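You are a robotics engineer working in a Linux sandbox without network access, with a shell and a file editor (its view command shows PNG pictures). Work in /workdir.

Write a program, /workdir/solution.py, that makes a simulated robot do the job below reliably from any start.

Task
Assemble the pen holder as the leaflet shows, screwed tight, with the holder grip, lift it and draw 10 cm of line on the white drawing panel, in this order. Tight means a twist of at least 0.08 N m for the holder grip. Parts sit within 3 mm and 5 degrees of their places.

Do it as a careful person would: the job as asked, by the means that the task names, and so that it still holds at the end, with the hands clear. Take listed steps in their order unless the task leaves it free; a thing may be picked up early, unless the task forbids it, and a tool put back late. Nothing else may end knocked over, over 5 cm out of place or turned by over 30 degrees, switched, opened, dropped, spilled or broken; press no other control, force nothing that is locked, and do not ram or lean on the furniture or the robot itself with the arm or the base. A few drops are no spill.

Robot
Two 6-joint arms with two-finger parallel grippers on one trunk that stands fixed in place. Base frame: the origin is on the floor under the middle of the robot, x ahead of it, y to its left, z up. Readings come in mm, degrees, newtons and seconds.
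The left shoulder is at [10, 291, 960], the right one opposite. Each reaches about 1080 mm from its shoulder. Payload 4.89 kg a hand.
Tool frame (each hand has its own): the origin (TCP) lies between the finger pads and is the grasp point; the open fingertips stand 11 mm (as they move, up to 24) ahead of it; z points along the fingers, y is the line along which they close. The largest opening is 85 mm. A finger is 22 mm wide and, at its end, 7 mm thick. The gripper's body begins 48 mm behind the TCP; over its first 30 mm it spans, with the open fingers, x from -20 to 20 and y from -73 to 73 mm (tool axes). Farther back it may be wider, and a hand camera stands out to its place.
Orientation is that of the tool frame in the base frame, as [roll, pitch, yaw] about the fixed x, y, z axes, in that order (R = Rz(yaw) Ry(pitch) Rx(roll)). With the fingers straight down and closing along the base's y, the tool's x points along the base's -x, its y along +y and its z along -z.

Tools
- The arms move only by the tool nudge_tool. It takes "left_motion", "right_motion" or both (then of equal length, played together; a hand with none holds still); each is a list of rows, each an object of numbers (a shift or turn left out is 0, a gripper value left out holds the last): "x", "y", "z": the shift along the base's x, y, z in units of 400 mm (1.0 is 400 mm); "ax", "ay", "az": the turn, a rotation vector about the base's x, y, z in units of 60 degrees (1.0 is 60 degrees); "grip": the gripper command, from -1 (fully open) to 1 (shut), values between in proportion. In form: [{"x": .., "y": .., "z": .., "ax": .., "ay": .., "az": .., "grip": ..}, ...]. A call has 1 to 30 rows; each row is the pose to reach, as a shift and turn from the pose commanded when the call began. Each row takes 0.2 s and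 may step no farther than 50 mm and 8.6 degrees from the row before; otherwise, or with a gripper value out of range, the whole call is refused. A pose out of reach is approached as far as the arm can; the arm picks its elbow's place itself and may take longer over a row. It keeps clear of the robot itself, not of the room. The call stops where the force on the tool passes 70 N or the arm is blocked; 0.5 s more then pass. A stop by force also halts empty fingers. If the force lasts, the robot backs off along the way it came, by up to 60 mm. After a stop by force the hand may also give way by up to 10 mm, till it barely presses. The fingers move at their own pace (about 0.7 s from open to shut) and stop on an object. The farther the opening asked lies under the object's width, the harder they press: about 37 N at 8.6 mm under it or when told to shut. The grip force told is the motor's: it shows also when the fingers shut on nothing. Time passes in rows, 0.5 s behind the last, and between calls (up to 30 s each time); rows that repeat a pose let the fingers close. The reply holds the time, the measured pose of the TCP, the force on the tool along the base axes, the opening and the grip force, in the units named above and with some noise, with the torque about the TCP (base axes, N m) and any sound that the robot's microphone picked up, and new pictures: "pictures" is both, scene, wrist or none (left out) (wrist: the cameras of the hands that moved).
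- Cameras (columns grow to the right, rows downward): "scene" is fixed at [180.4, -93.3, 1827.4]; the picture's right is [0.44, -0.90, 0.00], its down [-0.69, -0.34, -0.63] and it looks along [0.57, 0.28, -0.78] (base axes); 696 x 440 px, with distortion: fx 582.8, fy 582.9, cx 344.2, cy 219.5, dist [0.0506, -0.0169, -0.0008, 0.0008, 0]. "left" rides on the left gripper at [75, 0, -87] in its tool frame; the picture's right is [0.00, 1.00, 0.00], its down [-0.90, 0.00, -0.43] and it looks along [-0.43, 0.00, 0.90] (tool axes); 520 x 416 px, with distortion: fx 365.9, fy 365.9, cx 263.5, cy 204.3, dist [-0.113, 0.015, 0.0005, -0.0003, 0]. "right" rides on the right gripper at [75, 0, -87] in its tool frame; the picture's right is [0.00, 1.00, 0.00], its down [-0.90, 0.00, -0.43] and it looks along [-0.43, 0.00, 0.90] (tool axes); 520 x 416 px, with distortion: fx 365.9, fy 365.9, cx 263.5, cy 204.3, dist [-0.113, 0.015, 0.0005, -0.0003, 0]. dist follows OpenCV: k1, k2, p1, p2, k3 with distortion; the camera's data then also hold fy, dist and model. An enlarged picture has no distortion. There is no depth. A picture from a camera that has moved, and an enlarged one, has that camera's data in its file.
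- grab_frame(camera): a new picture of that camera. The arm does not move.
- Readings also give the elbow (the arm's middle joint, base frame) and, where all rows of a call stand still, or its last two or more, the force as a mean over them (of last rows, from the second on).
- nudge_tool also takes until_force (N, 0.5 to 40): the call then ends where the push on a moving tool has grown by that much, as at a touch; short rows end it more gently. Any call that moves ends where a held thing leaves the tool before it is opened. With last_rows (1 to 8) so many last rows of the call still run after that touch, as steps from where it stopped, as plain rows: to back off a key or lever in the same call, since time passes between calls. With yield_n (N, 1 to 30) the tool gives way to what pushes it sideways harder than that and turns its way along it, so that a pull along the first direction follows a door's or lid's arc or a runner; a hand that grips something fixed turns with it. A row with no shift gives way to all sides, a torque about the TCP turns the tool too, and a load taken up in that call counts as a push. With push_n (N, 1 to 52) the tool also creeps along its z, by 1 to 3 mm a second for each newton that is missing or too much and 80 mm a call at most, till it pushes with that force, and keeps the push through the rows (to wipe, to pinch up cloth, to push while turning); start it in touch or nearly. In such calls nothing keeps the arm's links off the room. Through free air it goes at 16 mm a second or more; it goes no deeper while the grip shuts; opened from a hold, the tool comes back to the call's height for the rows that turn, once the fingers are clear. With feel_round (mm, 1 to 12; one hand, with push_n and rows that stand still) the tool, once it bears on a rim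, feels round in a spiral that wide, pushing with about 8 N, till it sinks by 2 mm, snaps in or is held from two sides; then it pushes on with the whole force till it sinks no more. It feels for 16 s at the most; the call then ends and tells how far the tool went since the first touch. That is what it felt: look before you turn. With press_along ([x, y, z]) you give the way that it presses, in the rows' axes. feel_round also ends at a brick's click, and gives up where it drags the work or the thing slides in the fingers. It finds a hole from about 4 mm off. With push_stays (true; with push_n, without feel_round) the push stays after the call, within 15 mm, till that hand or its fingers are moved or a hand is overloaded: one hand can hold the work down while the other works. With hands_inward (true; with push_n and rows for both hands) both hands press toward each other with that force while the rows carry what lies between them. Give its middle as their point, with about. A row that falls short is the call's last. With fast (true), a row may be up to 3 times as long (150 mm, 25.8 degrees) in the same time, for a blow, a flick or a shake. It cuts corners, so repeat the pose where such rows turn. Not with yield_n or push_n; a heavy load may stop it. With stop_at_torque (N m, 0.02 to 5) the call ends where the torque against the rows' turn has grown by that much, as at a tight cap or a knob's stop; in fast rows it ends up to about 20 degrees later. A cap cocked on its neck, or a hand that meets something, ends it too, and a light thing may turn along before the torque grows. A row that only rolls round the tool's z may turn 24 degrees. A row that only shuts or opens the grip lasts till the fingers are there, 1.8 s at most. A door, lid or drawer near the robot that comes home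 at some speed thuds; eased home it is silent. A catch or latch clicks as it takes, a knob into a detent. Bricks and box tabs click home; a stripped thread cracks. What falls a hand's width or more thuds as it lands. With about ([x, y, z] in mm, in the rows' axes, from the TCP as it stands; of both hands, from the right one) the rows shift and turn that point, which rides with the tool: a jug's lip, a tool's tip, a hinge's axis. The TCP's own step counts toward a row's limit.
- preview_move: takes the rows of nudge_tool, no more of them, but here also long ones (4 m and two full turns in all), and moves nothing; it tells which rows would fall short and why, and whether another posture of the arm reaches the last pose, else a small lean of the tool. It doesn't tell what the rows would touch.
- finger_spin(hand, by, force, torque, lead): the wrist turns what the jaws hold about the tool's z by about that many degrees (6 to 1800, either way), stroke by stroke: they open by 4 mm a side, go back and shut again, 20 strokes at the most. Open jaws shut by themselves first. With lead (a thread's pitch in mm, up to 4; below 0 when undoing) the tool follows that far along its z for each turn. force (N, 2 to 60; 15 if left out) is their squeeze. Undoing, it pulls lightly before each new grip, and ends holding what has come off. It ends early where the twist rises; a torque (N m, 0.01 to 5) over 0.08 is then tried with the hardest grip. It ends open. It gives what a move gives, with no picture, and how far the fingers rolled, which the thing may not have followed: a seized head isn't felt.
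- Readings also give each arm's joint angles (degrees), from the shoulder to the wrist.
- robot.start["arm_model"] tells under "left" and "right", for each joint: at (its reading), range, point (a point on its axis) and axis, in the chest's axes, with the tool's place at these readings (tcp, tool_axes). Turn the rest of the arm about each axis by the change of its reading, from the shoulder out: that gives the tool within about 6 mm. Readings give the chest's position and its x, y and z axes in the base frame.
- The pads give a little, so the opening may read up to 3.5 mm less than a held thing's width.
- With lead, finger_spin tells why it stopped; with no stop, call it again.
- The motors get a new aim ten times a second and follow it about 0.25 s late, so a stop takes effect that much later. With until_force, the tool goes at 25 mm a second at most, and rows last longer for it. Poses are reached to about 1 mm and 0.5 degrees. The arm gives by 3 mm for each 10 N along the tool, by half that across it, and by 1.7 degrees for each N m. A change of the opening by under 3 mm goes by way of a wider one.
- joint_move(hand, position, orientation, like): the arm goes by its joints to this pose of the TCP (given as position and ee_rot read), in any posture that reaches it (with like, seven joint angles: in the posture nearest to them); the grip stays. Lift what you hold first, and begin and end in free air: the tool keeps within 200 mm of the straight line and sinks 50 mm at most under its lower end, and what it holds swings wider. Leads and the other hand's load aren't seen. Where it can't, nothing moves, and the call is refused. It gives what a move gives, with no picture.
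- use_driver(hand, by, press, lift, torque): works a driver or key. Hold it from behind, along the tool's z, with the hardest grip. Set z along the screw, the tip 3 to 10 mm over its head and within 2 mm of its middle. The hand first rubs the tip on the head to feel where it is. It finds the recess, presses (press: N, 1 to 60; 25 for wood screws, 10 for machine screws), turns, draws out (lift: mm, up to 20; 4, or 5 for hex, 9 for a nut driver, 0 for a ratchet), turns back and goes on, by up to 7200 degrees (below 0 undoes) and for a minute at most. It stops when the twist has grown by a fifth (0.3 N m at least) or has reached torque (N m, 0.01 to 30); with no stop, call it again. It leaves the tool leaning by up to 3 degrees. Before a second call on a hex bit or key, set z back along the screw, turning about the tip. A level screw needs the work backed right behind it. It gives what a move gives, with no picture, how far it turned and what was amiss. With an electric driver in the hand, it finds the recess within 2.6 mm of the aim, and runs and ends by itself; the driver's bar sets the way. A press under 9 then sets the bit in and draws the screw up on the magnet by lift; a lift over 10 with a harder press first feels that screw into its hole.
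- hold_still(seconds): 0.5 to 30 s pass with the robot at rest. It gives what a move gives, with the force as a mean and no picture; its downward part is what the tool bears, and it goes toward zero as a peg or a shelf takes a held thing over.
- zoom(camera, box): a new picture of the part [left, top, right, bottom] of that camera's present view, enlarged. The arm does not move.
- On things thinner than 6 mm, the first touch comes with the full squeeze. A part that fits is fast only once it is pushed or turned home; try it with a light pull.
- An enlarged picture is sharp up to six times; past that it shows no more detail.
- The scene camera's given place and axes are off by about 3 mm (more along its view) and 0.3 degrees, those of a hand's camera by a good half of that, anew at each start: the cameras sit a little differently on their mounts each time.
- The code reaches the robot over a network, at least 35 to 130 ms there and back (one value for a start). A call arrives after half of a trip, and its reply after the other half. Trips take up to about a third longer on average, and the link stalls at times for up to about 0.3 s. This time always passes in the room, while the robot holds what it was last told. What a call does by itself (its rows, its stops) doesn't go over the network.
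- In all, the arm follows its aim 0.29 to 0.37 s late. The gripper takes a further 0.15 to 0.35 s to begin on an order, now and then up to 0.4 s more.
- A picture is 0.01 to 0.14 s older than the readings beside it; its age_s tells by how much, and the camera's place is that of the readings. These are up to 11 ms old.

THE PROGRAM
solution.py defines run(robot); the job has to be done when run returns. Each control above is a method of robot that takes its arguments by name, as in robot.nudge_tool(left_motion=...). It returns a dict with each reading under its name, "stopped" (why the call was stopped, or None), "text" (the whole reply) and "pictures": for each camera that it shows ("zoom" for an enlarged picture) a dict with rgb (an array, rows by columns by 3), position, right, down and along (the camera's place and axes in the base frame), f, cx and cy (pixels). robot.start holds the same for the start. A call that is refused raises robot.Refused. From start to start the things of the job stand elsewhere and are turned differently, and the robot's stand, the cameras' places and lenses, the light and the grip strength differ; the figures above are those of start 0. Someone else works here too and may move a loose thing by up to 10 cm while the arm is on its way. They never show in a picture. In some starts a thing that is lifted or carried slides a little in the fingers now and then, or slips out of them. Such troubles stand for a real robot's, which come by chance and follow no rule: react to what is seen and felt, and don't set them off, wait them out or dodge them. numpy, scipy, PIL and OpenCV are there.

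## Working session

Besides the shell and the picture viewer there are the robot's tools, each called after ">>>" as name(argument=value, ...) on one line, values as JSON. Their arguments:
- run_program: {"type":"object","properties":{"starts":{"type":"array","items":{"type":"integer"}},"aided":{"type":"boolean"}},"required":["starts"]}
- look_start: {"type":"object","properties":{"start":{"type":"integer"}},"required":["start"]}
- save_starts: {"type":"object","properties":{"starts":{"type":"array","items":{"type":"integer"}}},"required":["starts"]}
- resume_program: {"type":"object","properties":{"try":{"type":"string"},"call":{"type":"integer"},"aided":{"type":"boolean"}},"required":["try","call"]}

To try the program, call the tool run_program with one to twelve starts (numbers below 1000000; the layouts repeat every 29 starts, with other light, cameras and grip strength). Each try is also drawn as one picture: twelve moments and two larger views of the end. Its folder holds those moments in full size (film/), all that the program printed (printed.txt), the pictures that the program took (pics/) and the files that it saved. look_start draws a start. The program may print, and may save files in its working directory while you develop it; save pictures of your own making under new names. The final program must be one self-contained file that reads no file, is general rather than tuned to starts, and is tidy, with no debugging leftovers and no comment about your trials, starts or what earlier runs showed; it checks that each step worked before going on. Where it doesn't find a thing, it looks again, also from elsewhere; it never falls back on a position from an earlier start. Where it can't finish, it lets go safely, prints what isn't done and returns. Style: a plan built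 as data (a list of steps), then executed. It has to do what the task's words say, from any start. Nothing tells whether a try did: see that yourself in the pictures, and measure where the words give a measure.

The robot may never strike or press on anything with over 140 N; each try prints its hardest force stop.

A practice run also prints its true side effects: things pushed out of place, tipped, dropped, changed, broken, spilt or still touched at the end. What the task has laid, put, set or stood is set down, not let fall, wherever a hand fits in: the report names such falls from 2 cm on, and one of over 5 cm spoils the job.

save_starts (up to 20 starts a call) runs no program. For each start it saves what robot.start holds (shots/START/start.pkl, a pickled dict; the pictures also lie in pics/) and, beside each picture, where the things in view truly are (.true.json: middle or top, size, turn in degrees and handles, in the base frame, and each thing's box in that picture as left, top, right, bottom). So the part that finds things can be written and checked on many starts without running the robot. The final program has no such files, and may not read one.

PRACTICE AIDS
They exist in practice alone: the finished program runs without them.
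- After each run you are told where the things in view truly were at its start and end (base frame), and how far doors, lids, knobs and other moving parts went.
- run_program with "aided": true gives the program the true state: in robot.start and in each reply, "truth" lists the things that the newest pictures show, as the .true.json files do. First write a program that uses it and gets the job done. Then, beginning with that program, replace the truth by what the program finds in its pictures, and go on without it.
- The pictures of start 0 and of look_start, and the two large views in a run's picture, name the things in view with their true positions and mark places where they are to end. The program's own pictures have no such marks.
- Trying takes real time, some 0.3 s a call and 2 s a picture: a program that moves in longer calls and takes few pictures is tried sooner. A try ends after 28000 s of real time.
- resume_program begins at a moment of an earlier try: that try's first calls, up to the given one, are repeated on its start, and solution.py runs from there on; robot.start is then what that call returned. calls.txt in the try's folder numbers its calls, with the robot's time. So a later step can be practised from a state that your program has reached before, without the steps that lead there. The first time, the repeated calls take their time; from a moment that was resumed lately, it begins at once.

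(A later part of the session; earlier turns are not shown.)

```bash
cd /workdir && cat src/15_shapes.py src/20_arm.py
```

```text
# ---------------------------------------------------------------- shapes

def outside(*excesses):
    """Signed distance from a shape, given by how much a point passes each of its limits."""
    excess = np.stack(excesses)
    return np.linalg.norm(np.maximum(excess, 0), axis=0) + np.minimum(excess.max(0), 0)


@dataclass(frozen=True)
class Round:
    """A cylinder or tube along z."""
    radius: float
    low: float
    high: float
    colour: str = None
    bore: float = 0.0
    bevel: float = 0.0
    at: tuple = (0.0, 0.0)

    def distance(self, points):
        r, z = np.hypot(points[..., 0] - self.at[0], points[..., 1] - self.at[1]), points[..., 2]
        radial = np.maximum(r - self.radius, self.bore - r) if self.bore else r - self.radius
        return outside(radial, np.maximum(self.low - z, z - self.high))

    def on(self, radius, angle, z):
        x, y = self.at[0] + radius * np.cos(angle), self.at[1] + radius * np.sin(angle)
        return np.stack(np.broadcast_arrays(x, y, z), -1)

    def edges(self, eye):
        """Polylines of its rims and of its two flanks as an eye sees them."""
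        rims = {(self.radius, self.low + self.bevel), (self.radius, self.high - self.bevel)}
        rims |= {(r, z) for r in (self.radius - self.bevel, self.bore) for z in (self.low, self.high) if r}
        toward = eye[:2] - self.at
        flank = np.arccos(min(self.radius / (np.linalg.norm(toward) + 1e-9), 1))
        heights = np.linspace(self.low, self.high, 11)
        return ([self.on(r, np.linspace(0, 2 * np.pi, 25), z) for r, z in sorted(rims)]
                + [self.on(self.radius, np.radians(bearing(toward)) + sign * flank, heights) for sign in (1, -1)])

    def skin(self):
        """Points on its surface, with outward normals as long as the area that each stands for."""
        angle, share = grid(np.arange(12) * np.pi / 6, [0.2, 0.5, 0.8]).T
        height = self.high - self.low
        side = self.on(self.radius, angle, self.low + share * height)
        radial = np.stack([np.cos(angle), np.sin(angle), 0 * angle], -1) * 2 * np.pi * self.radius * height
        ends = [self.on(self.bore + share * (self.radius - self.bore), angle, z) for z in (self.low, self.high)]
        axial = np.tile(UP * np.pi * (self.radius ** 2 - self.bore ** 2), (len(angle), 1))
        return np.vstack([side, *ends]), np.vstack([radial, -axial, axial]) / len(angle)


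@dataclass(frozen=True)
class Block:
    """A box."""
    half: tuple
    low: float
    high: float
    colour: str = None
    at: tuple = (0.0, 0.0)

    @property
    def centre(self):
        return np.array([*self.at, (self.low + self.high) / 2])

    @property
    def reach(self):
        return np.array([*self.half, (self.high - self.low) / 2])

    def distance(self, points):
        return outside(*np.moveaxis(np.abs(points - self.centre) - self.reach, -1, 0))

    def edges(self, eye):
        return [self.centre + self.reach * np.roll(grid(np.linspace(-1, 1, 11), [a], [b]), axis, 1)
                for axis in range(3) for a in (-1, 1) for b in (-1, 1)]

    def hull(self):
        """Points all over its faces."""
        shares = grid(*(np.linspace(-1, 1, int(np.clip(reach / 2.5, 1, 7)) + 1) for reach in self.reach))
        return self.centre + self.reach * shares[np.abs(shares).max(1) == 1]

    def skin(self):
        spots = np.linspace(-0.75, 0.75, 4)
        faces = [(axis, sign) for axis in range(3) for sign in (-1, 1)]
        points = [self.centre + self.reach * np.roll(grid([sign], spots, spots), axis, 1) for axis, sign in faces]
        areas = np.diag(self.reach.prod() / self.reach / 4)
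        normals = [np.tile(sign * areas[axis], (16, 1)) for axis, sign in faces]
        return np.vstack(points), np.vstack(normals)


@dataclass(frozen=True)
class Body:
    """Round and boxy pieces that stand together at a pose."""
    pieces: tuple
    pose: tuple

    def distance(self, points):
        local = (points - self.pose[0]) @ self.pose[1]
        return np.min([piece.distance(local) for piece in self.pieces], 0)

    def shifted(self, shift):
        return Body(self.pieces, (self.pose[0] + shift, self.pose[1]))


def gripper(opening):
    """The gripper with its camera, in the tool frame."""
    tip, gap = fingertip(opening), opening / 2
    finger = [(11.0, 0.0, 7.5, -38.0, 0.0), (7.5, 7.5, 15.0, -38.0, -5.0), (13.0, 2.0, 28.0, -70.0, -40.0)]
    return (*(Block((wide, (outer - inner) / 2), tip + low, tip + high, at=(0.0, sign * (gap + (inner + outer) / 2)))
              for wide, inner, outer, low, high in finger for sign in (1, -1)),
            Block((20.0, 68.0), -78.0, -48.0), Block((38.0, 60.0), -150.0, -78.0))


def pad(opening):
    """Points all over a finger's pad, in the tool frame."""
    return grid(np.arange(-11, 11.1, 0.5), [opening / 2], fingertip(opening) - np.arange(0, 38, 0.5))


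OPEN_PADS = tuple(Block((10.8, (outer - inner) / 2), -26.0, 11.1, at=(0.0, sign * (inner + outer) / 2))
                  for inner, outer in ((42.6, 44.3), (44.3, 49.1)) for sign in (1, -1))
CAMERA = Block((30.0, 25.0), -120.0, -90.0, at=(70.0, 0.0))

# About the barrel's mouth: the barrel, its stand, and the cell's table, front posts and wire frames.
BARREL = (Round(8.3, -10, 0, bore=6.6, bevel=0.6), Round(9.0, -82, -10, "blue", bore=6.6))
FULL_BARREL = (Round(8.3, -82, 0),)
TABLE = Block((999, 999), -999, -MOUTH_HEIGHT)
STAND = (TABLE, Block((45, 55), -MOUTH_HEIGHT, STAND_HEIGHT - MOUTH_HEIGHT), Round(19, -MOUTH_HEIGHT, -82))
FIXTURES = (TABLE, Round(50, -999, 999, at=(-110, -520)), Round(50, -999, 999, at=(-110, 670)),
            Round(80, -999, 125, at=(0, 500)))

# About the middles of their top faces.
BOARD = (Block((65, 65), -BOARD_HEIGHT, 0, "wood"),
         Round(11.3, 0, 42, "white", bore=7.0, at=(32, 32)), Round(2.2, 0, 8, "white", at=(32, -32)),
         Block((10, 10), 0, 4, at=(-32, 32)), Round(7.0, 0, 6, "white", at=(-32, -32)))
PANEL = (Block((85, 135), -0.5, 0, "white"), Block((106, 157), -PANEL_HEIGHT, -0.5))


@dataclass(frozen=True)
class Part:
    """A loose part. Its origin is its foot, which comes to sit `seat` mm over the barrel's mouth.

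    The fingers leave its lowest `free` mm free."""
    name: str
    pieces: tuple
    colour: str
    length: float
    width: float
    free: float
    seat: float
    square: bool = False
    reversible: bool = False

    @property
    def middle(self):
        return UP * self.length / 2

    @property
    def handle(self):
        """The middle of the stretch that the fingers take."""
        return UP * min(self.length - (self.width if self.square else min(self.length, 24)) / 2, self.free + 15)

    @property
    def depth(self):
        """How far the fingers may pass its axis when it lies flat."""
        return min(10.0, self.width / 2 - 1.7)

    @property
    def stands(self):
        return self.length < 2.5 * self.width

    def turned(self, pose, rotation):
        """The pose after a turn about the part's handle."""
        return compose(pose, (self.handle - rotation @ self.handle, rotation))


REFILL = Part("refill", (Round(1.0, 0, 5), Round(2.2, 5, 15), Round(3.5, 15, 22), Round(6, 22, 84, "purple"),
                         Round(6, 84, 90, "white"), Round(6, 90, 100, "purple", bevel=0.7)),
              "purple", length=100, width=12, free=82, seat=-135)
SPACER = Part("spacer", (Round(6, 0, 16, "white", bore=2.9, bevel=0.8),),
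              "white", length=16, width=12, free=5.5, seat=-35, reversible=True)
WEIGHT = Part("weight", (Round(6, 0, 24, "brass", bevel=0.8),),
              "brass", length=24, width=12, free=10, seat=-19, reversible=True)
GRIP = Part("grip", (Block((12.5, 12.5), 0, 25, "orange"),),
            "orange", length=25, width=25, free=6, seat=-5.3, square=True)
HOLDER = Part("holder", (Round(1.0, 1, 6), Round(6.7, 14, 23), Round(8.8, 23, 45, "blue"), Round(9, 55, 125, "blue"),
                         Block((12.5, 12.5), 125, 150, "orange")),
              "blue", length=150, width=25, free=116, seat=-135, square=True)
# A fallen holder may lie on an edge of its grip, so it is taken by its round barrel.
FALLEN = replace(HOLDER, width=18, free=80, square=False)


# ---------------------------------------------------------------- arms

class Kinematics:
    """Closed-form inverse kinematics of one arm, elbow up and wrist outward."""

    def __init__(self, model, chest):
        points, axes = np.array(model["point"]) + chest, np.array(model["axis"])
        across = axes[1]

        def span(a, b):
            return np.linalg.norm(np.cross(points[b] - points[a], across))

        self.base, self.sense, self.range = points[0], axes[0][2], np.array(model["range"])
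        self.offset = (points[5] - points[0]) @ across
        self.upper, self.fore = span(1, 3), span(3, 4)
        self.wrist = (points[6] - points[5]) @ np.cross(across, UP)
        self.hand = points[5][2] - model["tcp"][2] - chest[2]

    def solve(self, pose):
        """Joint angles, the reach to spare, and the arm's corner points from the elbow to the TCP."""
        p, R = pose
        flange = p - self.hand * R[:, 2]
        w = flange - self.base
        yaw = np.arctan2(w[1], w[0]) - np.arcsin(np.clip(self.offset / np.hypot(w[0], w[1]), -1, 1))
        out, across = np.array([np.cos(yaw), np.sin(yaw), 0]), np.array([-np.sin(yaw), np.cos(yaw), 0])
        link = unit(np.cross(R[:, 2], across))
        u, v = (w - self.wrist * link) @ out, (w - self.wrist * link)[2]
        cosine = (u * u + v * v - self.upper ** 2 - self.fore ** 2) / (2 * self.upper * self.fore)
        bend = np.arccos(np.clip(cosine, -1, 1))
        lift = np.arctan2(u, v) - np.arctan2(self.fore * np.sin(bend), self.upper + self.fore * np.cos(bend))
        joints = np.degrees([self.sense * yaw, lift, 0, bend, lift + bend + np.arctan2(link[2], link @ out),
                             np.arccos(self.sense * R[:, 2] @ across),
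                             -self.sense * np.arctan2(-R[:, 1] @ link, -R[:, 0] @ link)])
        corners = np.array([self.base + self.upper * (np.sin(lift) * out + np.cos(lift) * UP),
                            self.base + u * out + v * UP, flange - self.wrist * link, flange, p])
        return joints, self.upper + self.fore - np.hypot(u, v), corners


def links(corners):
    """The middles of balls that cover an arm from its elbow on."""
    return np.vstack([np.linspace(*corners[:2], 6), corners[2], np.linspace(*corners[3:], 5)])


class Arm:
    """One arm: its commanded pose, its readings, its moves and its camera."""

    def __init__(self, robot, side, readings):
        self.robot, self.side, self.readings = robot, side, readings
        self.kinematics = Kinematics(readings["arm_model"][side], np.array(readings["chest position"]))
        self.lens = readings["pictures"][side]
        self.mount, self.balance = (CAMERA_AT, CAMERA_AXES), np.ones(3)
        self.aim, self.hold = self.pose, None

    @property
    def pose(self):
        return (np.array(self.readings[self.side + "_position"], float),
                Rotation.from_euler("xyz", self.readings[self.side + "_ee_rot"], degrees=True).as_matrix())

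    @property
    def opening(self):
        return self.readings[self.side + "_grip_width"]

    @property
    def torque(self):
        return np.array(self.readings[self.side + "_wrist_torque"])

    @property
    def hand(self):
        return Body(gripper(self.opening), self.pose)

    @property
    def load(self):
        """The pose of the held part."""
        return compose(self.pose, self.hold.pose)

    def roll(self, pose):
        return self.kinematics.solve(pose)[0][6]

    def heading_to(self, point):
        return bearing(point - self.kinematics.base)

    def follow(self, poses, opening=None, **options):
        """Run through the poses, one a row. True if the last one was reached with no stop."""
        for first in range(0, len(poses), 30):
            part, rows = poses[first:first + 30], []
            for p, R in part:
                spin = Rotation.from_matrix(R @ self.aim[1].T).as_rotvec(degrees=True)
                row = dict(zip(("x", "y", "z", "ax", "ay", "az"), map(float, [*(p - self.aim[0]) / 400, *spin / 60])))
                if opening is not None:
                    row["grip"] = float(np.clip(1 - 2 * opening / FULL_OPENING, -1, 1))
                rows.append(row)
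            try:
                self.readings.update(self.robot.nudge_tool(**{self.side + "_motion": rows}, **options))
            except self.robot.Refused as refusal:
                raise Mishap(f"a move was refused: {refusal}") from refusal
            arrived = not self.readings["stopped"] and np.linalg.norm(self.pose[0] - part[-1][0]) < 8
            self.aim = part[-1] if arrived else self.pose
            if self.hold and not self.hold.fits(self.opening):
                raise Mishap(f"the {self.hold.part.name} has slipped out of the fingers")
            if not arrived:
                return False
        return True

    def line(self, start, goal, step=40.0):
        """Poses along a straight line, with the wrist rolling the way that its joint allows."""
        (p0, R0), (p1, R1) = start, goal
        roll0, roll1 = self.roll(start), self.roll(goal)
        count = int(np.ceil(max(np.linalg.norm(p1 - p0) / step, 1)))
        while True:
            poses = [start]
            for share in np.arange(1, count + 1) / count:
                p, R = p0 + share * (p1 - p0), swing(R0[:, 2], R1[:, 2], share) @ R0
                lag = roll0 + share * (roll1 - roll0) - self.roll((p, R))
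                poses.append((p, R @ turn("z", self.kinematics.sense * lag)))
            widest = max(Rotation.from_matrix(b[1] @ a[1].T).magnitude() for a, b in zip(poses, poses[1:]))
            if np.degrees(widest) < 8.3:
                return poses[1:]
            count = int(np.ceil(count * np.degrees(widest) / 8.0))

    def move(self, goal, step=40.0, rest=0, **options):
        return self.follow(self.line(self.aim, goal, step) + [goal] * rest, **options)

    def settle(self, goal, within=0.45, tries=6):
        """Go to a pose and work off the joints' sticking until the hand stands right over it."""
        bias = np.zeros(3)
        for _ in range(tries):
            if not self.move((goal[0] + bias, goal[1]), rest=1):
                return False
            error = self.pose[0] - goal[0]
            if np.hypot(error[0], error[1]) < within and abs(error[2]) < 1.0:
                break
            bias -= 0.6 * error
        return True

    def grip(self, opening):
        self.follow([self.aim], opening=opening)

    def look(self, point=None, reach=None):
        """A sharp picture of all that the hand's camera sees, or of so many mm round a point."""
        size = np.array(self.lens["rgb"].shape[1::-1])
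        camera, half, middle = compose(self.pose, self.mount), size / 2, size / 2
        if point is not None:
            local = (point - camera[0]) @ camera[1]
            slope = local[:2] / local[2]
            distorted = slope * (1 + self.lens["dist"][0] * slope @ slope)
            middle = distorted * self.lens["f"] + [self.lens["cx"], self.lens["cy"]]
            half = half * np.clip(reach * self.lens["f"] / local[2] / half[1], 1 / 6, 1)
            middle = np.clip(middle, half, size - half)
        reply = self.robot.zoom(camera=self.side, box=[int(round(v)) for v in (*(middle - half), *(middle + half))])
        self.readings.update(reply)
        return View(reply["pictures"]["zoom"], compose(self.pose, self.mount), self.hand, self.balance)

    def calibrate(self):
        """Learn the camera's true seat from the open fingers in its picture, and its colour cast from the table."""
        view = self.look()
        view.hand = Body(view.hand.pieces[-1:], view.hand.pose)
        pivot = (view.camera[0], view.hand.pose[1])
        pads = fit(Body(OPEN_PADS, view.hand.pose), [view], [2, 2, 3, 0.1, 0.1, 0.1], pivot)
        if pads.edge < 0.45:
            raise Mishap(f"the {self.side} camera does not show its fingers")
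        self.mount = compose(inverse(pads.body.pose), view.camera)
        lit = view.rgb[(view.rgb.max(2) < 245) & (view.rgb.min(2) > 40)]
        self.balance = np.median(lit[:, 1:2] / lit, 0)
```

```bash
cd /workdir && cat src/30_vision.py src/35_find.py
```

```text
# ---------------------------------------------------------------- vision

def band(values, low, high, soft):
    return np.clip((values - low) / soft + 0.5, 0, 1) * np.clip((high - values) / soft + 0.5, 0, 1)


class View:
    """One enlarged picture, with the place of its camera and maps of its edges and colours."""

    def __init__(self, picture, camera, hand, balance):
        self.camera, self.hand = camera, hand
        self.focal, self.middle = picture["f"], np.array([picture["cx"], picture["cy"]])
        self.rgb = picture["rgb"].astype(np.float32)
        self.hsv = cv2.cvtColor(cv2.GaussianBlur(self.rgb, (0, 0), 0.7) * np.float32(balance), cv2.COLOR_RGB2HSV)
        self.maps = {"edge": self.thin_edges(), "rgb": self.rgb}

    def thin_edges(self):
        """One pixel wide edges, each as its doubled normal direction, with weak ones counting less."""
        smooth = cv2.GaussianBlur(np.sqrt(self.rgb + 8) * 24, (0, 0), 1.0)
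        dx, dy = (cv2.Sobel(smooth, -1, *order, scale=1 / 8) for order in ((1, 0), (0, 1)))
        doubled = np.dstack([(dx * dx - dy * dy).mean(2), 2 * (dx * dy).mean(2)])
        power = np.linalg.norm(doubled, axis=2)
        normal = np.arctan2(doubled[..., 1], doubled[..., 0]) / 2
        slope = [(8 * np.sqrt(power) * f(normal)).astype(np.int16) for f in (np.cos, np.sin)]
        ridge = cv2.Canny(*slope, 6, 12, L2gradient=True) > 0
        return doubled * (ridge / (power + 6.0))[..., None]

    def map(self, name, blur=0.0):
        """The map of the edges or of a colour, blurred by so many pixels."""
        if name not in self.maps:
            hue, saturation, value = np.moveaxis(self.hsv, -1, 0)
            tints = [band(hue, *hues) * band(saturation, *saturations) for hues, saturations in COLOURS[name]]
            self.maps[name] = np.max(tints, 0) * band(value, 30, 999, 20)
        blur = 2 ** (round(2 * np.log2(max(blur, 0.9))) / 2)
        if (name, blur) not in self.maps:
            gain = blur * np.sqrt(2 * np.pi) if name == "edge" else 1
            self.maps[name, blur] = (cv2.GaussianBlur(self.maps[name], (0, 0), blur) * gain).astype(np.float32)
        return self.maps[name, blur]

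    def pixels(self, points):
        local = (points - self.camera[0]) @ self.camera[1]
        return local[..., :2] / np.maximum(local[..., 2:], 1) * self.focal + self.middle

    def scale(self, point):
        """Pixels to a millimetre at a point."""
        return self.focal / max((point - self.camera[0]) @ self.camera[1][:, 2], 1)

    def sample(self, name, points, blur=0.0):
        """A map's values at a two-dimensional array of points."""
        return cv2.remap(self.map(name, blur), self.pixels(points).astype(np.float32), None, cv2.INTER_LINEAR)

    def shows(self, points, bodies=()):
        """Which points lie in the picture, with neither the hand nor one of the bodies before them."""
        pixels = self.pixels(points)
        shown = ((pixels > 2) & (pixels < np.array(self.rgb.shape[1::-1]) - 3)).all(-1)
        sight = self.camera[0] - points[shown, None]
        near = points[shown, None] + unit(sight) * np.r_[0.8, 1.6, 2.5:40:2.5, 40:100:5.0][:, None]
        lengths = np.linalg.norm(sight, axis=-1, keepdims=True)
        far = self.camera[0] - unit(sight) * np.minimum(np.arange(50, 130, 5.0)[:, None], lengths - 1)
        clear = self.hand.distance(far).min(1, initial=1) > -0.25
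        for body in (self.hand, *bodies):
            clear &= body.distance(near).min(1, initial=1) > -0.25
        shown[shown] = clear
        return shown


class Outline:
    """What some views should show of a body; it rates poses near the body's own."""

    def __init__(self, body, views, hiders=()):
        self.body, self.edges, self.patches = body, [], []
        p, R = body.pose
        for view in views:
            eye = (view.camera[0] - p) @ R
            lines = [line for piece in body.pieces for line in piece.edges(eye)]
            points = np.vstack([(line[1:] + line[:-1]) / 2 for line in lines])
            steps = np.vstack([np.diff(line, axis=0) for line in lines])
            shown = view.shows(p + points @ R.T, [body, *hiders])
            points, steps = points[shown], steps[shown]
            run = view.pixels(p + (points + steps / 2) @ R.T) - view.pixels(p + (points - steps / 2) @ R.T)
            doubled = 2 * np.arctan2(run[:, 0], -run[:, 1])
            if len(points):
                self.edges.append((view, points, np.stack([np.cos(doubled), np.sin(doubled)], -1),
                                   np.linalg.norm(run, axis=1) / view.scale(p)))
            for piece in body.pieces:
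                if piece.colour:
                    points, normals = piece.skin()
                    areas = (normals * unit(eye - points)).sum(1)
                    points, areas = points[areas > 0], areas[areas > 0]
                    shown = view.shows(p + points @ R.T, [body, *hiders])
                    if shown.any():
                        self.patches.append((view, points[shown], piece.colour, areas[shown]))
        self.length = sum(lengths.sum() for *_, lengths in self.edges)
        self.area = sum(areas.sum() for *_, areas in self.patches)

    def rate(self, positions, rotations, blur):
        """For each pose, the share of its edges that are found and of its surface that has the right colour."""
        def sample(view, name, points, width):
            moved = positions[:, None] + points @ rotations.swapaxes(-1, -2)
            return view.sample(name, moved, width * view.scale(self.body.pose[0]))

        edge, colour = np.zeros((2, len(positions)))
        for view, points, normals, lengths in self.edges:
            edge += np.clip((sample(view, "edge", points, blur) * normals).sum(-1), -0.3, 1.0) @ lengths
        for view, points, name, areas in self.patches:
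            colour += sample(view, name, points, blur / 2) @ areas
        return edge / (self.length + 15), colour / (self.area + 20)


@dataclass
class Match:
    """A body as fitted to pictures, with the shares of its edges and of its colour that were found."""
    body: Body
    edge: float
    colour: float

    @property
    def merit(self):
        return self.edge + COLOUR_WEIGHT * self.colour


def fit(body, views, spread, pivot=None, hiders=(), blurs=(2.0, 1.0, 0.5, 0.25)):
    """Move a body till it matches the views, by about so many mm along and degrees about the pivot's axes."""
    pivot = pivot or (body.pose[0], np.eye(3))
    offset, attitude = compose(inverse(pivot), body.pose)
    spread, random = np.array(spread, float), np.random.default_rng(0)
    mean, covariance = np.zeros(6), np.eye(6)

    def poses(draws):
        turns = Rotation.from_rotvec(draws[:, 3:] * spread[3:], degrees=True).as_matrix()
        return pivot[0] + (draws[:, :3] * spread[:3] + turns @ offset) @ pivot[1].T, pivot[1] @ turns @ attitude

    for blur in blurs:
        outline = Outline(body, views, hiders)
        for _ in range(4):
            draws = random.multivariate_normal(mean, covariance, 240)
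            edge, colour = outline.rate(*poses(draws), blur)
            best = draws[np.argsort(edge + COLOUR_WEIGHT * colour - 0.004 * (draws ** 2).sum(1))[-24:]]
            covariance = 0.8 * (best - mean).T @ (best - mean) / len(best) + 0.2 * covariance
            mean = best.mean(0)
        positions, rotations = poses(mean[None])
        body = replace(body, pose=(positions[0], rotations[0]))
    edge, colour = Outline(body, views, hiders).rate(positions, rotations, 0.5)
    return Match(body, edge[0], colour[0])


def search(pieces, middle, colour, attitudes, spots, views, blur, keep=4):
    """The most likely poses of a body that has its middle at one of the spots."""
    tint = [np.concatenate([view.sample(colour, batch[None], 3 * blur * view.scale(spots.mean(0)))[0]
                            for batch in np.array_split(spots, len(spots) // 20000 + 1)]) for view in views]
    spots = spots[(np.min(tint, 0) > 0.05) & (np.mean(tint, 0) > 0.2)]
    tiles, found = np.unique(np.floor(spots / (45 * blur)), axis=0, return_inverse=True)[1].ravel(), []
    for tile in np.unique(tiles):
        here = []
        for R in attitudes:
            positions = spots[tiles == tile] - R @ middle
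            edge, tone = Outline(Body(pieces, (positions.mean(0), R)), views).rate(positions, R[None], blur)
            best = np.argmax(edge + COLOUR_WEIGHT * tone)
            here.append(Match(Body(pieces, (positions[best], R)), edge[best], tone[best]))
        found += sorted(here, key=lambda match: -match.merit)[:4]
    return [match.body for match in sorted(found, key=lambda match: -match.merit)[:keep]]


def best_of(matches):
    return max(matches, key=lambda match: match.merit, default=Match(None, 0.0, 0.0))


def around(point, reach, step):
    return point + grid(np.arange(-reach, reach + 1, step), np.arange(-reach, reach + 1, step), [0.0])


# ---------------------------------------------------------------- finding things

def find_barrel(views):
    spots = grid(np.arange(450, 1000, 4.0), np.arange(-350, 450, 4.0), np.arange(900, 1080, 8.0))
    bodies = search(BARREL, -45 * UP, "blue", [np.eye(3)], spots, views, 3.0)
    return best_of(fit(body, views, [3, 3, 8, 0, 0, 0], blurs=(3, 1.5, 1)) for body in bodies)


def find_slab(pieces, yaws, views, near, reach):
    """The best match for a flat thing that lies at the height of a point and within reach of it."""
    attitudes = [turn("z", yaw) for yaw in yaws]
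    bodies = search(pieces, 0 * UP, pieces[0].colour, attitudes, around(near, reach, 5.0), views, 5.0)
    return best_of(fit(body, views, [5, 5, 0, 0, 0, 5], blurs=(4, 2, 1)) for body in bodies)


def find_board(views, near, reach):
    slab = find_slab(BOARD[:1], range(0, 90, 10), views, near, reach)
    poses = [compose(slab.body.pose, (0 * UP, turn("z", yaw))) for yaw in range(0, 360, 90) if slab.body]
    return best_of(fit(Body(BOARD, pose), views, [1.5, 1.5, 0, 0, 0, 1], blurs=(1, 0.5)) for pose in poses)


def find_panel(view, mouth):
    panel = find_slab(PANEL, range(0, 180, 6), [view], mouth + (PANEL_HEIGHT - MOUTH_HEIGHT) * UP, 400)
    return panel.body if panel.edge > 0.4 else None


def fit_resting(part, pose, views, hiders):
    """Fit a part, keeping the height and the side on which it rests."""
    wide, pivot = max(1.0, part.length / 40), (placed(pose, part.middle), np.eye(3))
    spread, blurs = [2 * wide, 2 * wide, wide / 2, 0, 0, 7], (1.5 * wide, 0.7 * wide, 0.35)
    return fit(Body(part.pieces, pose), views, spread, pivot, hiders, blurs)


def fit_alone(body, view, hiders):
    """Rate a body in one view, allowing for the play in that camera's place."""
    return fit(body, [view], [0.7, 0.7, 0.3, 0, 0, 1], hiders=hiders, blurs=(0.7, 0.3))


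def refine(part, pose, views, hiders):
    """A part as it rests, or as tipped out of that if the views, each by itself, match clearly better so."""
    rolls = (0, 45) if part is FALLEN else (0,)
    flat = best_of(fit_resting(part, part.turned(pose, turn("z", roll)), views, hiders) for roll in rolls).body
    pivot = (placed(flat.pose, part.middle), np.eye(3))
    tipped = fit(flat, views, [1.5, 1.5, 3, 9, 9, 3], pivot, hiders, (1.5, 1.0, 0.7, 0.35)).body
    if angle_between(tipped.pose[1][:, 2], flat.pose[1][:, 2]) < 150 / part.length:
        return flat
    gain = np.mean([fit_alone(tipped, view, hiders).merit - fit_alone(flat, view, hiders).merit for view in views])
    return tipped if gain > 0.05 else flat


def overlaps(body, others, depth):
    """Whether a body would sink so deep into one of the others."""
    points = placed(body.pose, np.vstack([piece.skin()[0] for piece in body.pieces]))
    return any((other.distance(points) < -depth).mean() > 0.08 for other in others)


def find_part(part, views, floor, others):
    """Matches for a part that stands or lies on one of the floor's points beside the other bodies, best first."""
    standing = part.length / 2, [turn("z", yaw) for yaw in range(0, 90 if part.square else 1, 15)]
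    lying = (14.0 if part is FALLEN else part.width / 2,
             [turn("z", yaw) @ turn("y", 90) for yaw in (range(0, 180, 15) if part.reversible else range(0, 360, 10))])
    matches, blur = [], max(1.0, part.length / 30)
    for height, attitudes in [standing] * (part is not FALLEN) + [lying] * (part is not GRIP):
        bodies = search(part.pieces, part.middle, part.colour, attitudes, floor + height * UP, views, blur, 40)
        bodies = [body for body in bodies if not (part is SPACER and overlaps(body, others, 1.2))]
        middles = [placed(body.pose, part.middle) for body in bodies]
        distinct = [body for k, body in enumerate(bodies)
                    if all(np.linalg.norm(middles[k] - other) > 5 for other in middles[:k])]
        matches += [fit_resting(part, body.pose, views, others) for body in distinct[:4]]
    return sorted(matches, key=lambda match: -match.merit)


def borne_out(body, views, hiders, edge):
    """Whether each view by itself shows at least that share of a body's edges, and one of them its colour."""
    matches = [fit_alone(body, view, hiders) for view in views]
    return min(match.edge for match in matches) > edge and max(match.colour for match in matches) > 0.35


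def screw_side_up(pose, view, hiders):
    """The grip's pose with z through its screw head, if the view shows that or the threaded hole opposite it."""
    for rotation in [turn("x", angle) for angle in (0, 90, 180, 270)] + [turn("y", angle) for angle in (90, 270)]:
        face = GRIP.turned(pose, rotation)
        rings = placed(face, np.array([ring(radius, GRIP.length + 0.3) for radius in (3.0, 6.3, 10.3)]))
        if unit(view.camera[0] - rings[0, 0]) @ face[1][:, 2] > 0.4 and view.shows(rings[1], hiders).all():
            head, hole, plain = np.median(view.sample("rgb", rings), 1)
            if np.linalg.norm(hole - plain) > 0.3 * np.linalg.norm(plain):
                return GRIP.turned(face, turn("y", 180))
            if np.linalg.norm(head - plain) > 0.2 * np.linalg.norm(plain):
                return face
    return None


def sunk_part(mouth, view):
    """What lies topmost down in the barrel, seen from above: the refill is an even disc, the spacer a light ring."""
    outer, inner = np.median(view.sample("rgb", mouth + np.array([ring(4.3, -25), ring(1.0, -25)])), 1)
    if outer[1] < 0.5 * inner[1] or outer.max() > 0.6 * view.rgb.max():
        return None
    return REFILL if outer[1] < 1.17 * inner[1] else SPACER


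def proud_length(part, mouth, view):
    """How far a part's colour reaches up from the barrel's mouth in a view from the side."""
    heights, aside = np.arange(0.5, 40, 0.5), np.arange(-4.5, 4.6, 0.5)
    across = unit(np.cross(UP, mouth - view.camera[0]))
    tint = view.sample(part.colour, mouth + heights[:, None, None] * UP + aside[:, None] * across).mean(1)
    return heights[np.argmax(np.cumsum(tint - 0.3))]


def free_lane(panel, view):
    """The ends of a line along the panel that runs over the cleanest paper, as near to the robot as that allows."""
    lanes, lengthwise = [], np.arange(-12, LINE_LENGTH + 12) - LINE_LENGTH / 2
    for across, along in grid(np.arange(-60, 61, 15.0), np.arange(-50, 51, 25.0)):
        strip = grid(across + np.arange(-10, 10.1, 0.5), along + lengthwise, [0.0])
        shade = view.sample("rgb", placed(panel.pose, strip)[None])[0, :, 1]
        ends = placed(panel.pose, np.array([[across, along + sign * LINE_LENGTH / 2, 0] for sign in (-1, 1)]))
        marks = np.sum(shade < 0.8 * np.median(shade))
        lanes.append((marks + ends[0, 0] / 10 + abs(along + 30) / 10, ends[np.argsort(ends[:, 1])]))
    return min(lanes, key=lambda lane: lane[0])[1]


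def drawn_length(ends, view):
    """The longest unbroken stretch of ink that a view shows near a line."""
    along = unit(ends[1] - ends[0])
    steps, aside = np.arange(-10, LINE_LENGTH + 10.0), np.arange(-9, 9.1, 0.25)
    shade = view.sample("rgb", ends[0] + steps[:, None, None] * along + aside[:, None] * np.cross(UP, along))[..., 1]
    inked = shade.min(1) < 0.85 * np.median(shade, 1)
    return max((len(list(run)) - 1 for ink, run in itertools.groupby(inked) if ink), default=0)
```

```bash
cd /workdir && cat src/40_cell.py
```

```text
# ---------------------------------------------------------------- holds

@dataclass
class Hold:
    """How a hand holds a part: the part's pose in the tool frame, and whether a leaning hand has its camera on top."""
    part: Part
    pose: tuple
    camera_up: bool = False

    @property
    def tilt(self):
        """The fingers' lean from straight down when the part is upright."""
        return angle_between(self.pose[1][:, 2], -UP)

    def fits(self, opening):
        return opening > self.part.width - 3.6

    def hand_for(self, point, heading):
        """The hand's pose that stands the part upright on a point."""
        R = lean(heading, 0, self.camera_up)
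        R = swing(R @ self.pose[1][:, 2], UP) @ R
        return point - R @ self.pose[0], R

    def free_length(self):
        """How far the part can go into the barrel before the fingers meet its rim."""
        points = placed(inverse(self.pose), pad(self.part.width))
        return points[np.hypot(points[:, 0], points[:, 1]) < self.part.width * 0.71, 2].min(initial=self.part.length)

    def bearing_length(self):
        """The length along which the pads bear on the part."""
        points = placed(inverse(self.pose), pad(self.part.width))
        heights = points[(np.abs(points[:, 0]) < 0.5) & (points[:, 2] < self.part.length), 2]
        return np.ptp(heights) if len(heights) else 0.0

    def stand_off(self):
        """Where the part has to hang, from the barrel's mouth at heading 0, for the hand's camera to see both."""
        rim, options = ring(8.3, 0), []
        for short, height in ((32, 12), (45, 12), (0, 22), (-15, 22), (60, 12), (-15, 35)):
            hand = self.hand_for(np.array([-short, 0, height]), 0)
            eye, axes = compose(hand, (CAMERA_AT, CAMERA_AXES))
            rays = rim + np.linspace(0, 0.7, 50)[:, None, None] * (eye - rim)
            hiders = Body(gripper(self.part.width), hand), Body(self.part.pieces, compose(hand, self.pose))
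            seen = (np.min([body.distance(rays) for body in hiders], (0, 1)) > 1) & (unit(rim - eye) @ axes[:, 2] > 0.9)
            options.append((seen.sum(), np.array([-short, 0, height])))
        return max(options, key=lambda option: option[0])[1]


def working_grasps(part, pose):
    """The grasps with which a part can be stood upright, each as its drawback, the hand's pose and the hold."""
    liked_tilt, liked_camera = (0, False) if part is HOLDER else (33, True)
    tilts = [tilt for tilt in TILTS if tilt >= 45 or part is not FALLEN]
    ways_up = [part.turned(pose, turn("y", over)) for over in (0, 180)[:1 + part.reversible]]
    for tilt, camera_up, beyond in itertools.product(tilts, (True, False), {10.0, part.depth}):
        hand = lean(0, tilt, camera_up)
        across = np.array([beyond - (pad(part.width) @ hand[0]).max(), 0, 0])
        grasp = (across + (part.free - Hold(part, inverse((across, hand))).free_length()) * UP, hand)
        contact = Hold(part, inverse(grasp)).bearing_length()
        drawback = 3 * max(0, 7 - contact) + 10 - beyond + abs(tilt - liked_tilt) / 3 + 15 * (camera_up != liked_camera)
        for way_up, spin in itertools.product(ways_up if contact > 4 else (), range(0, 360, 90 if part.square else 10)):
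            spun = compose((0 * UP, turn("z", spin)), grasp)
            yield drawback, compose(way_up, spun), Hold(part, inverse(spun), camera_up)


def passing_grasps(part, pose):
    """The grasps that serve to move a part aside. A small round part may be taken askew, as it swings into line."""
    handle, axes = placed(pose, part.handle), pose[1]
    lying = abs(axes[2, 2]) < 0.7
    for tilt, camera_up, aside in itertools.product((0, 15, 30, 45), (True, False), (0, 5, -5)):
        hand = lean(bearing(axes[:, 2 if lying else 0]), tilt, camera_up)
        points = pad(part.width) @ hand.T
        level = points[np.abs(points[:, 2] - points[:, 2].min() - part.depth) < 0.5].mean(0)
        grasp = (aside * unit(hand[:, 0] * [1, 1, 0]) + part.width / 2 * hand[:, 1] - level, hand)
        for spin in range(0, 360, 10 if part.reversible else 90 if part is GRIP else 180):
            pick = compose((handle, turn("z", spin)), grasp)
            swung = compose((handle, turn("z", spin * part.reversible)), (pose[0] - handle, axes))
            askew = abs(np.sin(np.radians(spin))) * (lying and part.reversible)
            yield 25 * askew + 2 * abs(aside) + tilt / 5, pick, Hold(part, compose(inverse(pick), swung), camera_up)


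def shortfall(margin, wanted):
    """The cost of having less room than wanted; forbidding where there is none."""
    return max(0.0, wanted - margin) * 2 + (1000 if margin < 0 else 0)


@dataclass
class Grasp:
    """A planned grasp, with the heading for the part's use; with none, it serves to lay the part down better."""
    cost: float = 1000.0
    arm: Arm = None
    pick: tuple = None
    opening: float = None
    hold: Hold = None
    heading: float = None


# ---------------------------------------------------------------- the cell

class Cell:
    """The two arms, what they have seen so far, and moves that keep clear of it."""

    def __init__(self, robot):
        readings = dict(robot.start)
        self.right, self.left = Arm(robot, "right", readings), Arm(robot, "left", readings)
        self.homes = {self.right: (np.array([480.0, -150, 1270]), lean(15, 25, False)),
                      self.left: (np.array([480.0, 200, 1270]), lean(-15, 25, False))}
        self.berths = {self.right: (np.array([400.0, -280, 1270]), lean(15, 0, False)),
                       self.left: (np.array([420.0, 330, 1270]), lean(-15, 0, False))}
        self.fixtures = self.barrel = self.board = self.panel = self.topmost = self.holder = self.lane = None
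        self.waiting, self.loose, self.left_at = [REFILL, GRIP, WEIGHT, SPACER], {}, {}

    @property
    def mouth(self):
        return self.barrel.pose[0]

    @property
    def table(self):
        return self.mouth[2] - MOUTH_HEIGHT

    def move_barrel(self, barrel):
        """Take on a new fit of the barrel. The heights of the table and of the flat things on it go by its mouth."""
        rise, self.barrel = barrel.pose[0][2] - self.mouth[2], barrel
        self.board, self.panel = (body and body.shifted(rise * UP) for body in (self.board, self.panel))

    def other(self, arm):
        return self.left if arm is self.right else self.right

    def seat(self, part):
        return self.mouth + part.seat * UP

    def supports(self):
        """The table and the flat things on it."""
        return [body for body in (Body(STAND, self.barrel.pose), self.board, self.panel) if body]

    def bodies(self, but=None):
        """All that is known to stand on the table, less a part."""
        parts = [Body(part.pieces, pose) for part, pose in self.loose.items() if part is not but]
        return self.supports() + parts + ([] if but in (HOLDER, FALLEN) else [self.barrel])

    def mounted(self):
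        """What sticks out of the barrel's mouth."""
        return [] if WEIGHT in self.waiting else [Body(WEIGHT.pieces, (self.seat(WEIGHT), np.eye(3)))]

    def floor(self, near, part):
        """Points round a place on which to look for a part: on the table, or on the flat things that cover it."""
        points = around(np.array([*near[:2], self.table]), SEARCH_REACH, max(1.5, part.length / 30))
        for height in (PANEL_HEIGHT, STAND_HEIGHT, BOARD_HEIGHT):
            raised_points = points * [1, 1, 0] + (self.table + height) * UP
            covered = np.min([body.distance(raised_points - 2.5 * UP) for body in self.supports()], 0) < 0.5
            points[covered] = raised_points[covered]
        return points

    def gap(self, arm, pose):
        """How many mm an arm at a pose keeps from the other one."""
        other = self.other(arm)
        here, there = (links(each.kinematics.solve(at)[2]) for each, at in ((arm, pose), (other, other.aim)))
        return (np.linalg.norm(here[:, None] - there, axis=2) - LINK_RADII[:, None] - LINK_RADII).min()

    def leeway(self, corners):
        """How many mm an arm with these corner points keeps from the fixtures."""
        return (self.fixtures.distance(links(corners)) - LINK_RADII)[:9].min()

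    def margin(self, arm, pose):
        """How many mm an arm has to spare at a pose, as to its reach, its joints, the fixtures and the other arm."""
        joints, slack, corners = arm.kinematics.solve(pose)
        travel = np.delete(np.minimum(joints - arm.kinematics.range[:, 0], arm.kinematics.range[:, 1] - joints), 2)
        wrist = 55 - abs(joints[5] - 90)
        return min(slack - 15, 4 * (travel.min() - 2), 3 * wrist, self.gap(arm, pose), self.leeway(corners))

    def room(self, points, but=None):
        """How far some points keep from all that stands on the table."""
        return min(body.distance(points).min() for body in self.bodies(but))

    def route(self, arm, goal):
        """The poses of a way to a goal that passes over everything on the table."""
        hanging = [piece.hull() for piece in (*gripper(arm.opening), CAMERA)]
        if arm.hold:
            hanging += [placed(arm.hold.pose, piece.skin()[0]) for piece in arm.hold.part.pieces]
        drop = max(-(np.vstack(hanging) @ R[2]).min() for _, R in arm.line(arm.aim, goal) + [arm.aim])
        level = self.mouth[2] + drop + (-62 if arm.hold and arm.hold.part in (HOLDER, FALLEN) else 32)
        start, end, home = (raised(pose, max(0.0, level - pose[0][2])) for pose in (arm.aim, goal, self.homes[arm]))
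        routes = []
        for stops in ([arm.aim, start, end, goal], [arm.aim, start, home, end, goal]):
            routes.append([pose for a, b in zip(stops, stops[1:]) for pose in arm.line(a, b)] + [goal])
            if min(self.margin(arm, pose) for pose in routes[-1]) > -5:
                break
        return max(routes, key=lambda poses: min(self.margin(arm, pose) for pose in poses))

    def passable(self, arm, route):
        """Whether a route keeps an arm off the fixtures, or at least brings it no nearer to them."""
        leeways = [self.leeway(arm.kinematics.solve(pose)[2]) for pose in (arm.aim, *route)]
        return min(leeways) > min(0, leeways[0]) - 15

    def travel(self, arm, goal):
        """Go to a pose; if the other arm is in the way, both draw back first."""
        parking = goal is self.berths[arm]
        for may_make_way in (not parking, False):
            route = self.route(arm, goal)
            if not (parking or self.passable(arm, route)):
                raise Mishap(f"the {arm.side} arm has no clear way")
            if not may_make_way or min(self.gap(arm, pose) for pose in route) > 5:
                if arm.follow(route):
                    return
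                stop = arm.readings["stopped"]
                if stop or not may_make_way:
                    raise Mishap(f"the {arm.side} arm did not get through: {stop or 'it fell short'}")
            self.park_both()

    def park(self, arm):
        if np.linalg.norm(arm.aim[0] - self.berths[arm][0]) > 10:
            self.travel(arm, self.berths[arm])

    def park_both(self):
        """Take both hands to their berths, first the one that has the clearer way."""
        gaps = {arm: min(self.gap(arm, pose) for pose in self.route(arm, berth)) for arm, berth in self.berths.items()}
        for arm in sorted(gaps, key=lambda arm: -gaps[arm]):
            self.park(arm)

    def look_at(self, arm, point, reach, side=0.0, back=5.0, distance=290.0):
        """Take a picture of a point from above, so many degrees aside from the arm's way there and back along it."""
        heading, options = arm.heading_to(point), []
        for more, yaw, camera_up in itertools.product((0, 10, 20, 30), (-45, -25, 10, 25, 45), (True, False)):
            sight = -turn("z", heading) @ turn("x", -side) @ turn("y", -back - more) @ UP
            R = lean(heading + yaw, 17, camera_up)
            R = swing(R @ CAMERA_AXES @ [0, -0.12, 1], sight) @ R
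            pose = (point - distance * sight - R @ CAMERA_AT, R)
            rolling = abs(arm.roll(pose) - arm.roll(arm.aim))
            options.append((more + rolling / 15 + shortfall(self.margin(arm, pose), 15), pose))
        for cost, pose in sorted(options, key=lambda option: option[0]):
            if cost < 1000 and self.passable(arm, self.route(arm, pose)):
                self.travel(arm, pose)
                break
        return arm.look(point, reach)

    def watch_mouth(self, arm, heading):
        """Bring a camera to look at the barrel's mouth from the side, as nearly along a heading as it can."""
        options = []
        for off, rise in itertools.product((0, 10, -10, 20, -20, 35, -35), (8, 16)):
            R = lean(heading + off, 64.5 - rise, False)
            pose = (self.mouth + 5 * UP - R @ (260 * CAMERA_AXES[:, 2] + CAMERA_AT), R)
            options.append((abs(off) + rise + shortfall(self.margin(arm, pose), 10), pose))
        goal = min(options, key=lambda option: option[0])[1]
        if np.linalg.norm(goal[0] - arm.aim[0]) > 50 or angle_between(goal[1][:, 0], arm.aim[1][:, 0]) > 25:
            self.travel(arm, goal)

    def attend(self, arm, goal, heading):
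        """Bring a hand to a pose by the barrel and the other one to watch it, also if that has to make way first."""
        self.watch_mouth(self.other(arm), heading)
        self.travel(arm, goal)
        if np.linalg.norm(self.other(arm).aim[0] - self.berths[self.other(arm)][0]) < 10:
            self.watch_mouth(self.other(arm), heading)

    def peer_in(self):
        """Pictures of the barrel's mouth from straight above and from the side."""
        heading = self.right.heading_to(self.mouth) + 10
        R = lean(heading, 35)
        self.attend(self.right, (self.mouth + 195 * UP - R @ CAMERA_AT, R), heading - 90)
        return [self.right.look(self.mouth, 26), self.left.look(self.mouth + 5 * UP, 34)]

    def best_heading(self, arm, hold, points, headings=None):
        """What speaks against the best heading for standing a held part on each of the points, and that heading."""
        direct, bulk = arm.heading_to(points[0]), np.vstack([piece.hull() for piece in (*gripper(0)[-2:], CAMERA)])
        options = []
        for heading in direct + np.arange(-60, 61, 10) if headings is None else headings:
            hands = [hold.hand_for(point, heading) for point in points]
            margin = min(self.margin(arm, hand) for hand in hands)
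            if margin > 0 and hold.tilt > 40:
                margin = min(margin, self.room(np.vstack([placed(hand, bulk) for hand in hands]), hold.part))
            options.append((abs((heading - direct + 170) % 360 - 180) / 5 + shortfall(margin, 15), heading))
        return min(options)

    def best_rest(self, arm, hold):
        """What speaks against the best way to set a held part on the table's free front, and the hand's pose for it."""
        part, (foot, axes) = hold.part, hold.pose
        spots = [np.array([*self.mouth[:2] + (-215, aside), self.table]) for aside in (-40, 60, -140)]
        spot = max(spots, key=lambda spot: min(90.0, self.room(spot + 14 * UP + ring(30, 0), part)))
        user = self.left if part in (HOLDER, FALLEN) else self.right
        handy = unit(UP + 0.6 * unit((user.kinematics.base - spot) * [1, 1, 0]))
        plumb = axes[:, 2] if abs(axes[1, 2]) < 0.7 else axes[:, 0]
        hull = np.vstack([piece.hull() for piece in (*gripper(part.width), CAMERA)])
        skin = placed(hold.pose, np.vstack([piece.skin()[0] for piece in part.pieces]))
        options = []
        for down in (sign * way for sign in (1, -1) for way in (plumb, unit(np.cross(plumb, [0, 1, 0])))):
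            level = swing(turn("y", 180) @ down, -UP) @ turn("y", 180)
            fall = max(0.0, (skin @ level[2]).min() - (hull @ level[2]).min() + 1)
            height = fall - (skin @ level[2]).min()
            risk = 4 * fall + 300 * (abs(down @ axes[:, 2]) > 0.7 and not part.stands)
            for yaw in range(0, 360 if down[2] > 0.3 else 0, 15):
                R = turn("z", yaw) @ level
                hand = (spot + height * UP - R @ (foot + axes @ part.middle) * [1, 1, 0], R)
                awkward = min(angle_between(sign * R @ axes[:, 2], handy) for sign in (1, -1)[:1 + part.reversible])
                margin = min(self.margin(arm, raised(hand, up)) for up in (0, 150))
                options.append((risk + awkward / 2 + shortfall(margin, 25), hand))
        return min(options, key=lambda option: option[0])

    def plan_grasp(self, arm, part, pose, goals=None):
        """The best grasp on a part for standing it on the goal points; without these, for laying it down better."""
        skin = placed(pose, np.vstack([piece.skin()[0] for piece in part.pieces]))
        skin = skin[np.linalg.norm(skin - placed(pose, part.handle), axis=1) < 22]
        options, best, uses = [], Grasp(), {}
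        for drawback, pick, hold in (working_grasps if goals else passing_grasps)(part, pose):
            if pick[1][2, 2] < -0.5:
                margin = min(self.margin(arm, raised(pick, up)) for up in (0, HOVER, 150))
                options.append((drawback + shortfall(margin, 15), pick, hold))
        for cost, pick, hold in sorted(options, key=lambda option: option[0]):
            if cost > best.cost:
                break
            key = np.round(placed(hold.pose, np.array([0 * UP, 100 * UP]))).astype(int).tobytes()
            if key not in uses:
                uses[key] = self.best_heading(arm, hold, goals) if goals else (self.best_rest(arm, hold)[0], None)
            effort, heading = uses[key]
            cost += effort + (abs(arm.roll(pick) - arm.roll(hold.hand_for(goals[0], heading))) / 15 if goals else 0)
            opening = max(part.width, 2 * np.abs((skin - pick[0]) @ pick[1][:, 1]).max()) + JAW_ROOM
            if cost < best.cost:
                hull = placed(pick, np.vstack([piece.hull() for piece in (*gripper(opening), CAMERA)]))
                swept = hull + np.array([0, 8, 16, 30, 45, 60, 90, 120])[:, None, None] * UP
                cost += shortfall(4 * self.room(swept, part), 16)
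            if cost < best.cost:
                best = Grasp(cost, arm, pick, opening, hold, heading)
        return best
```

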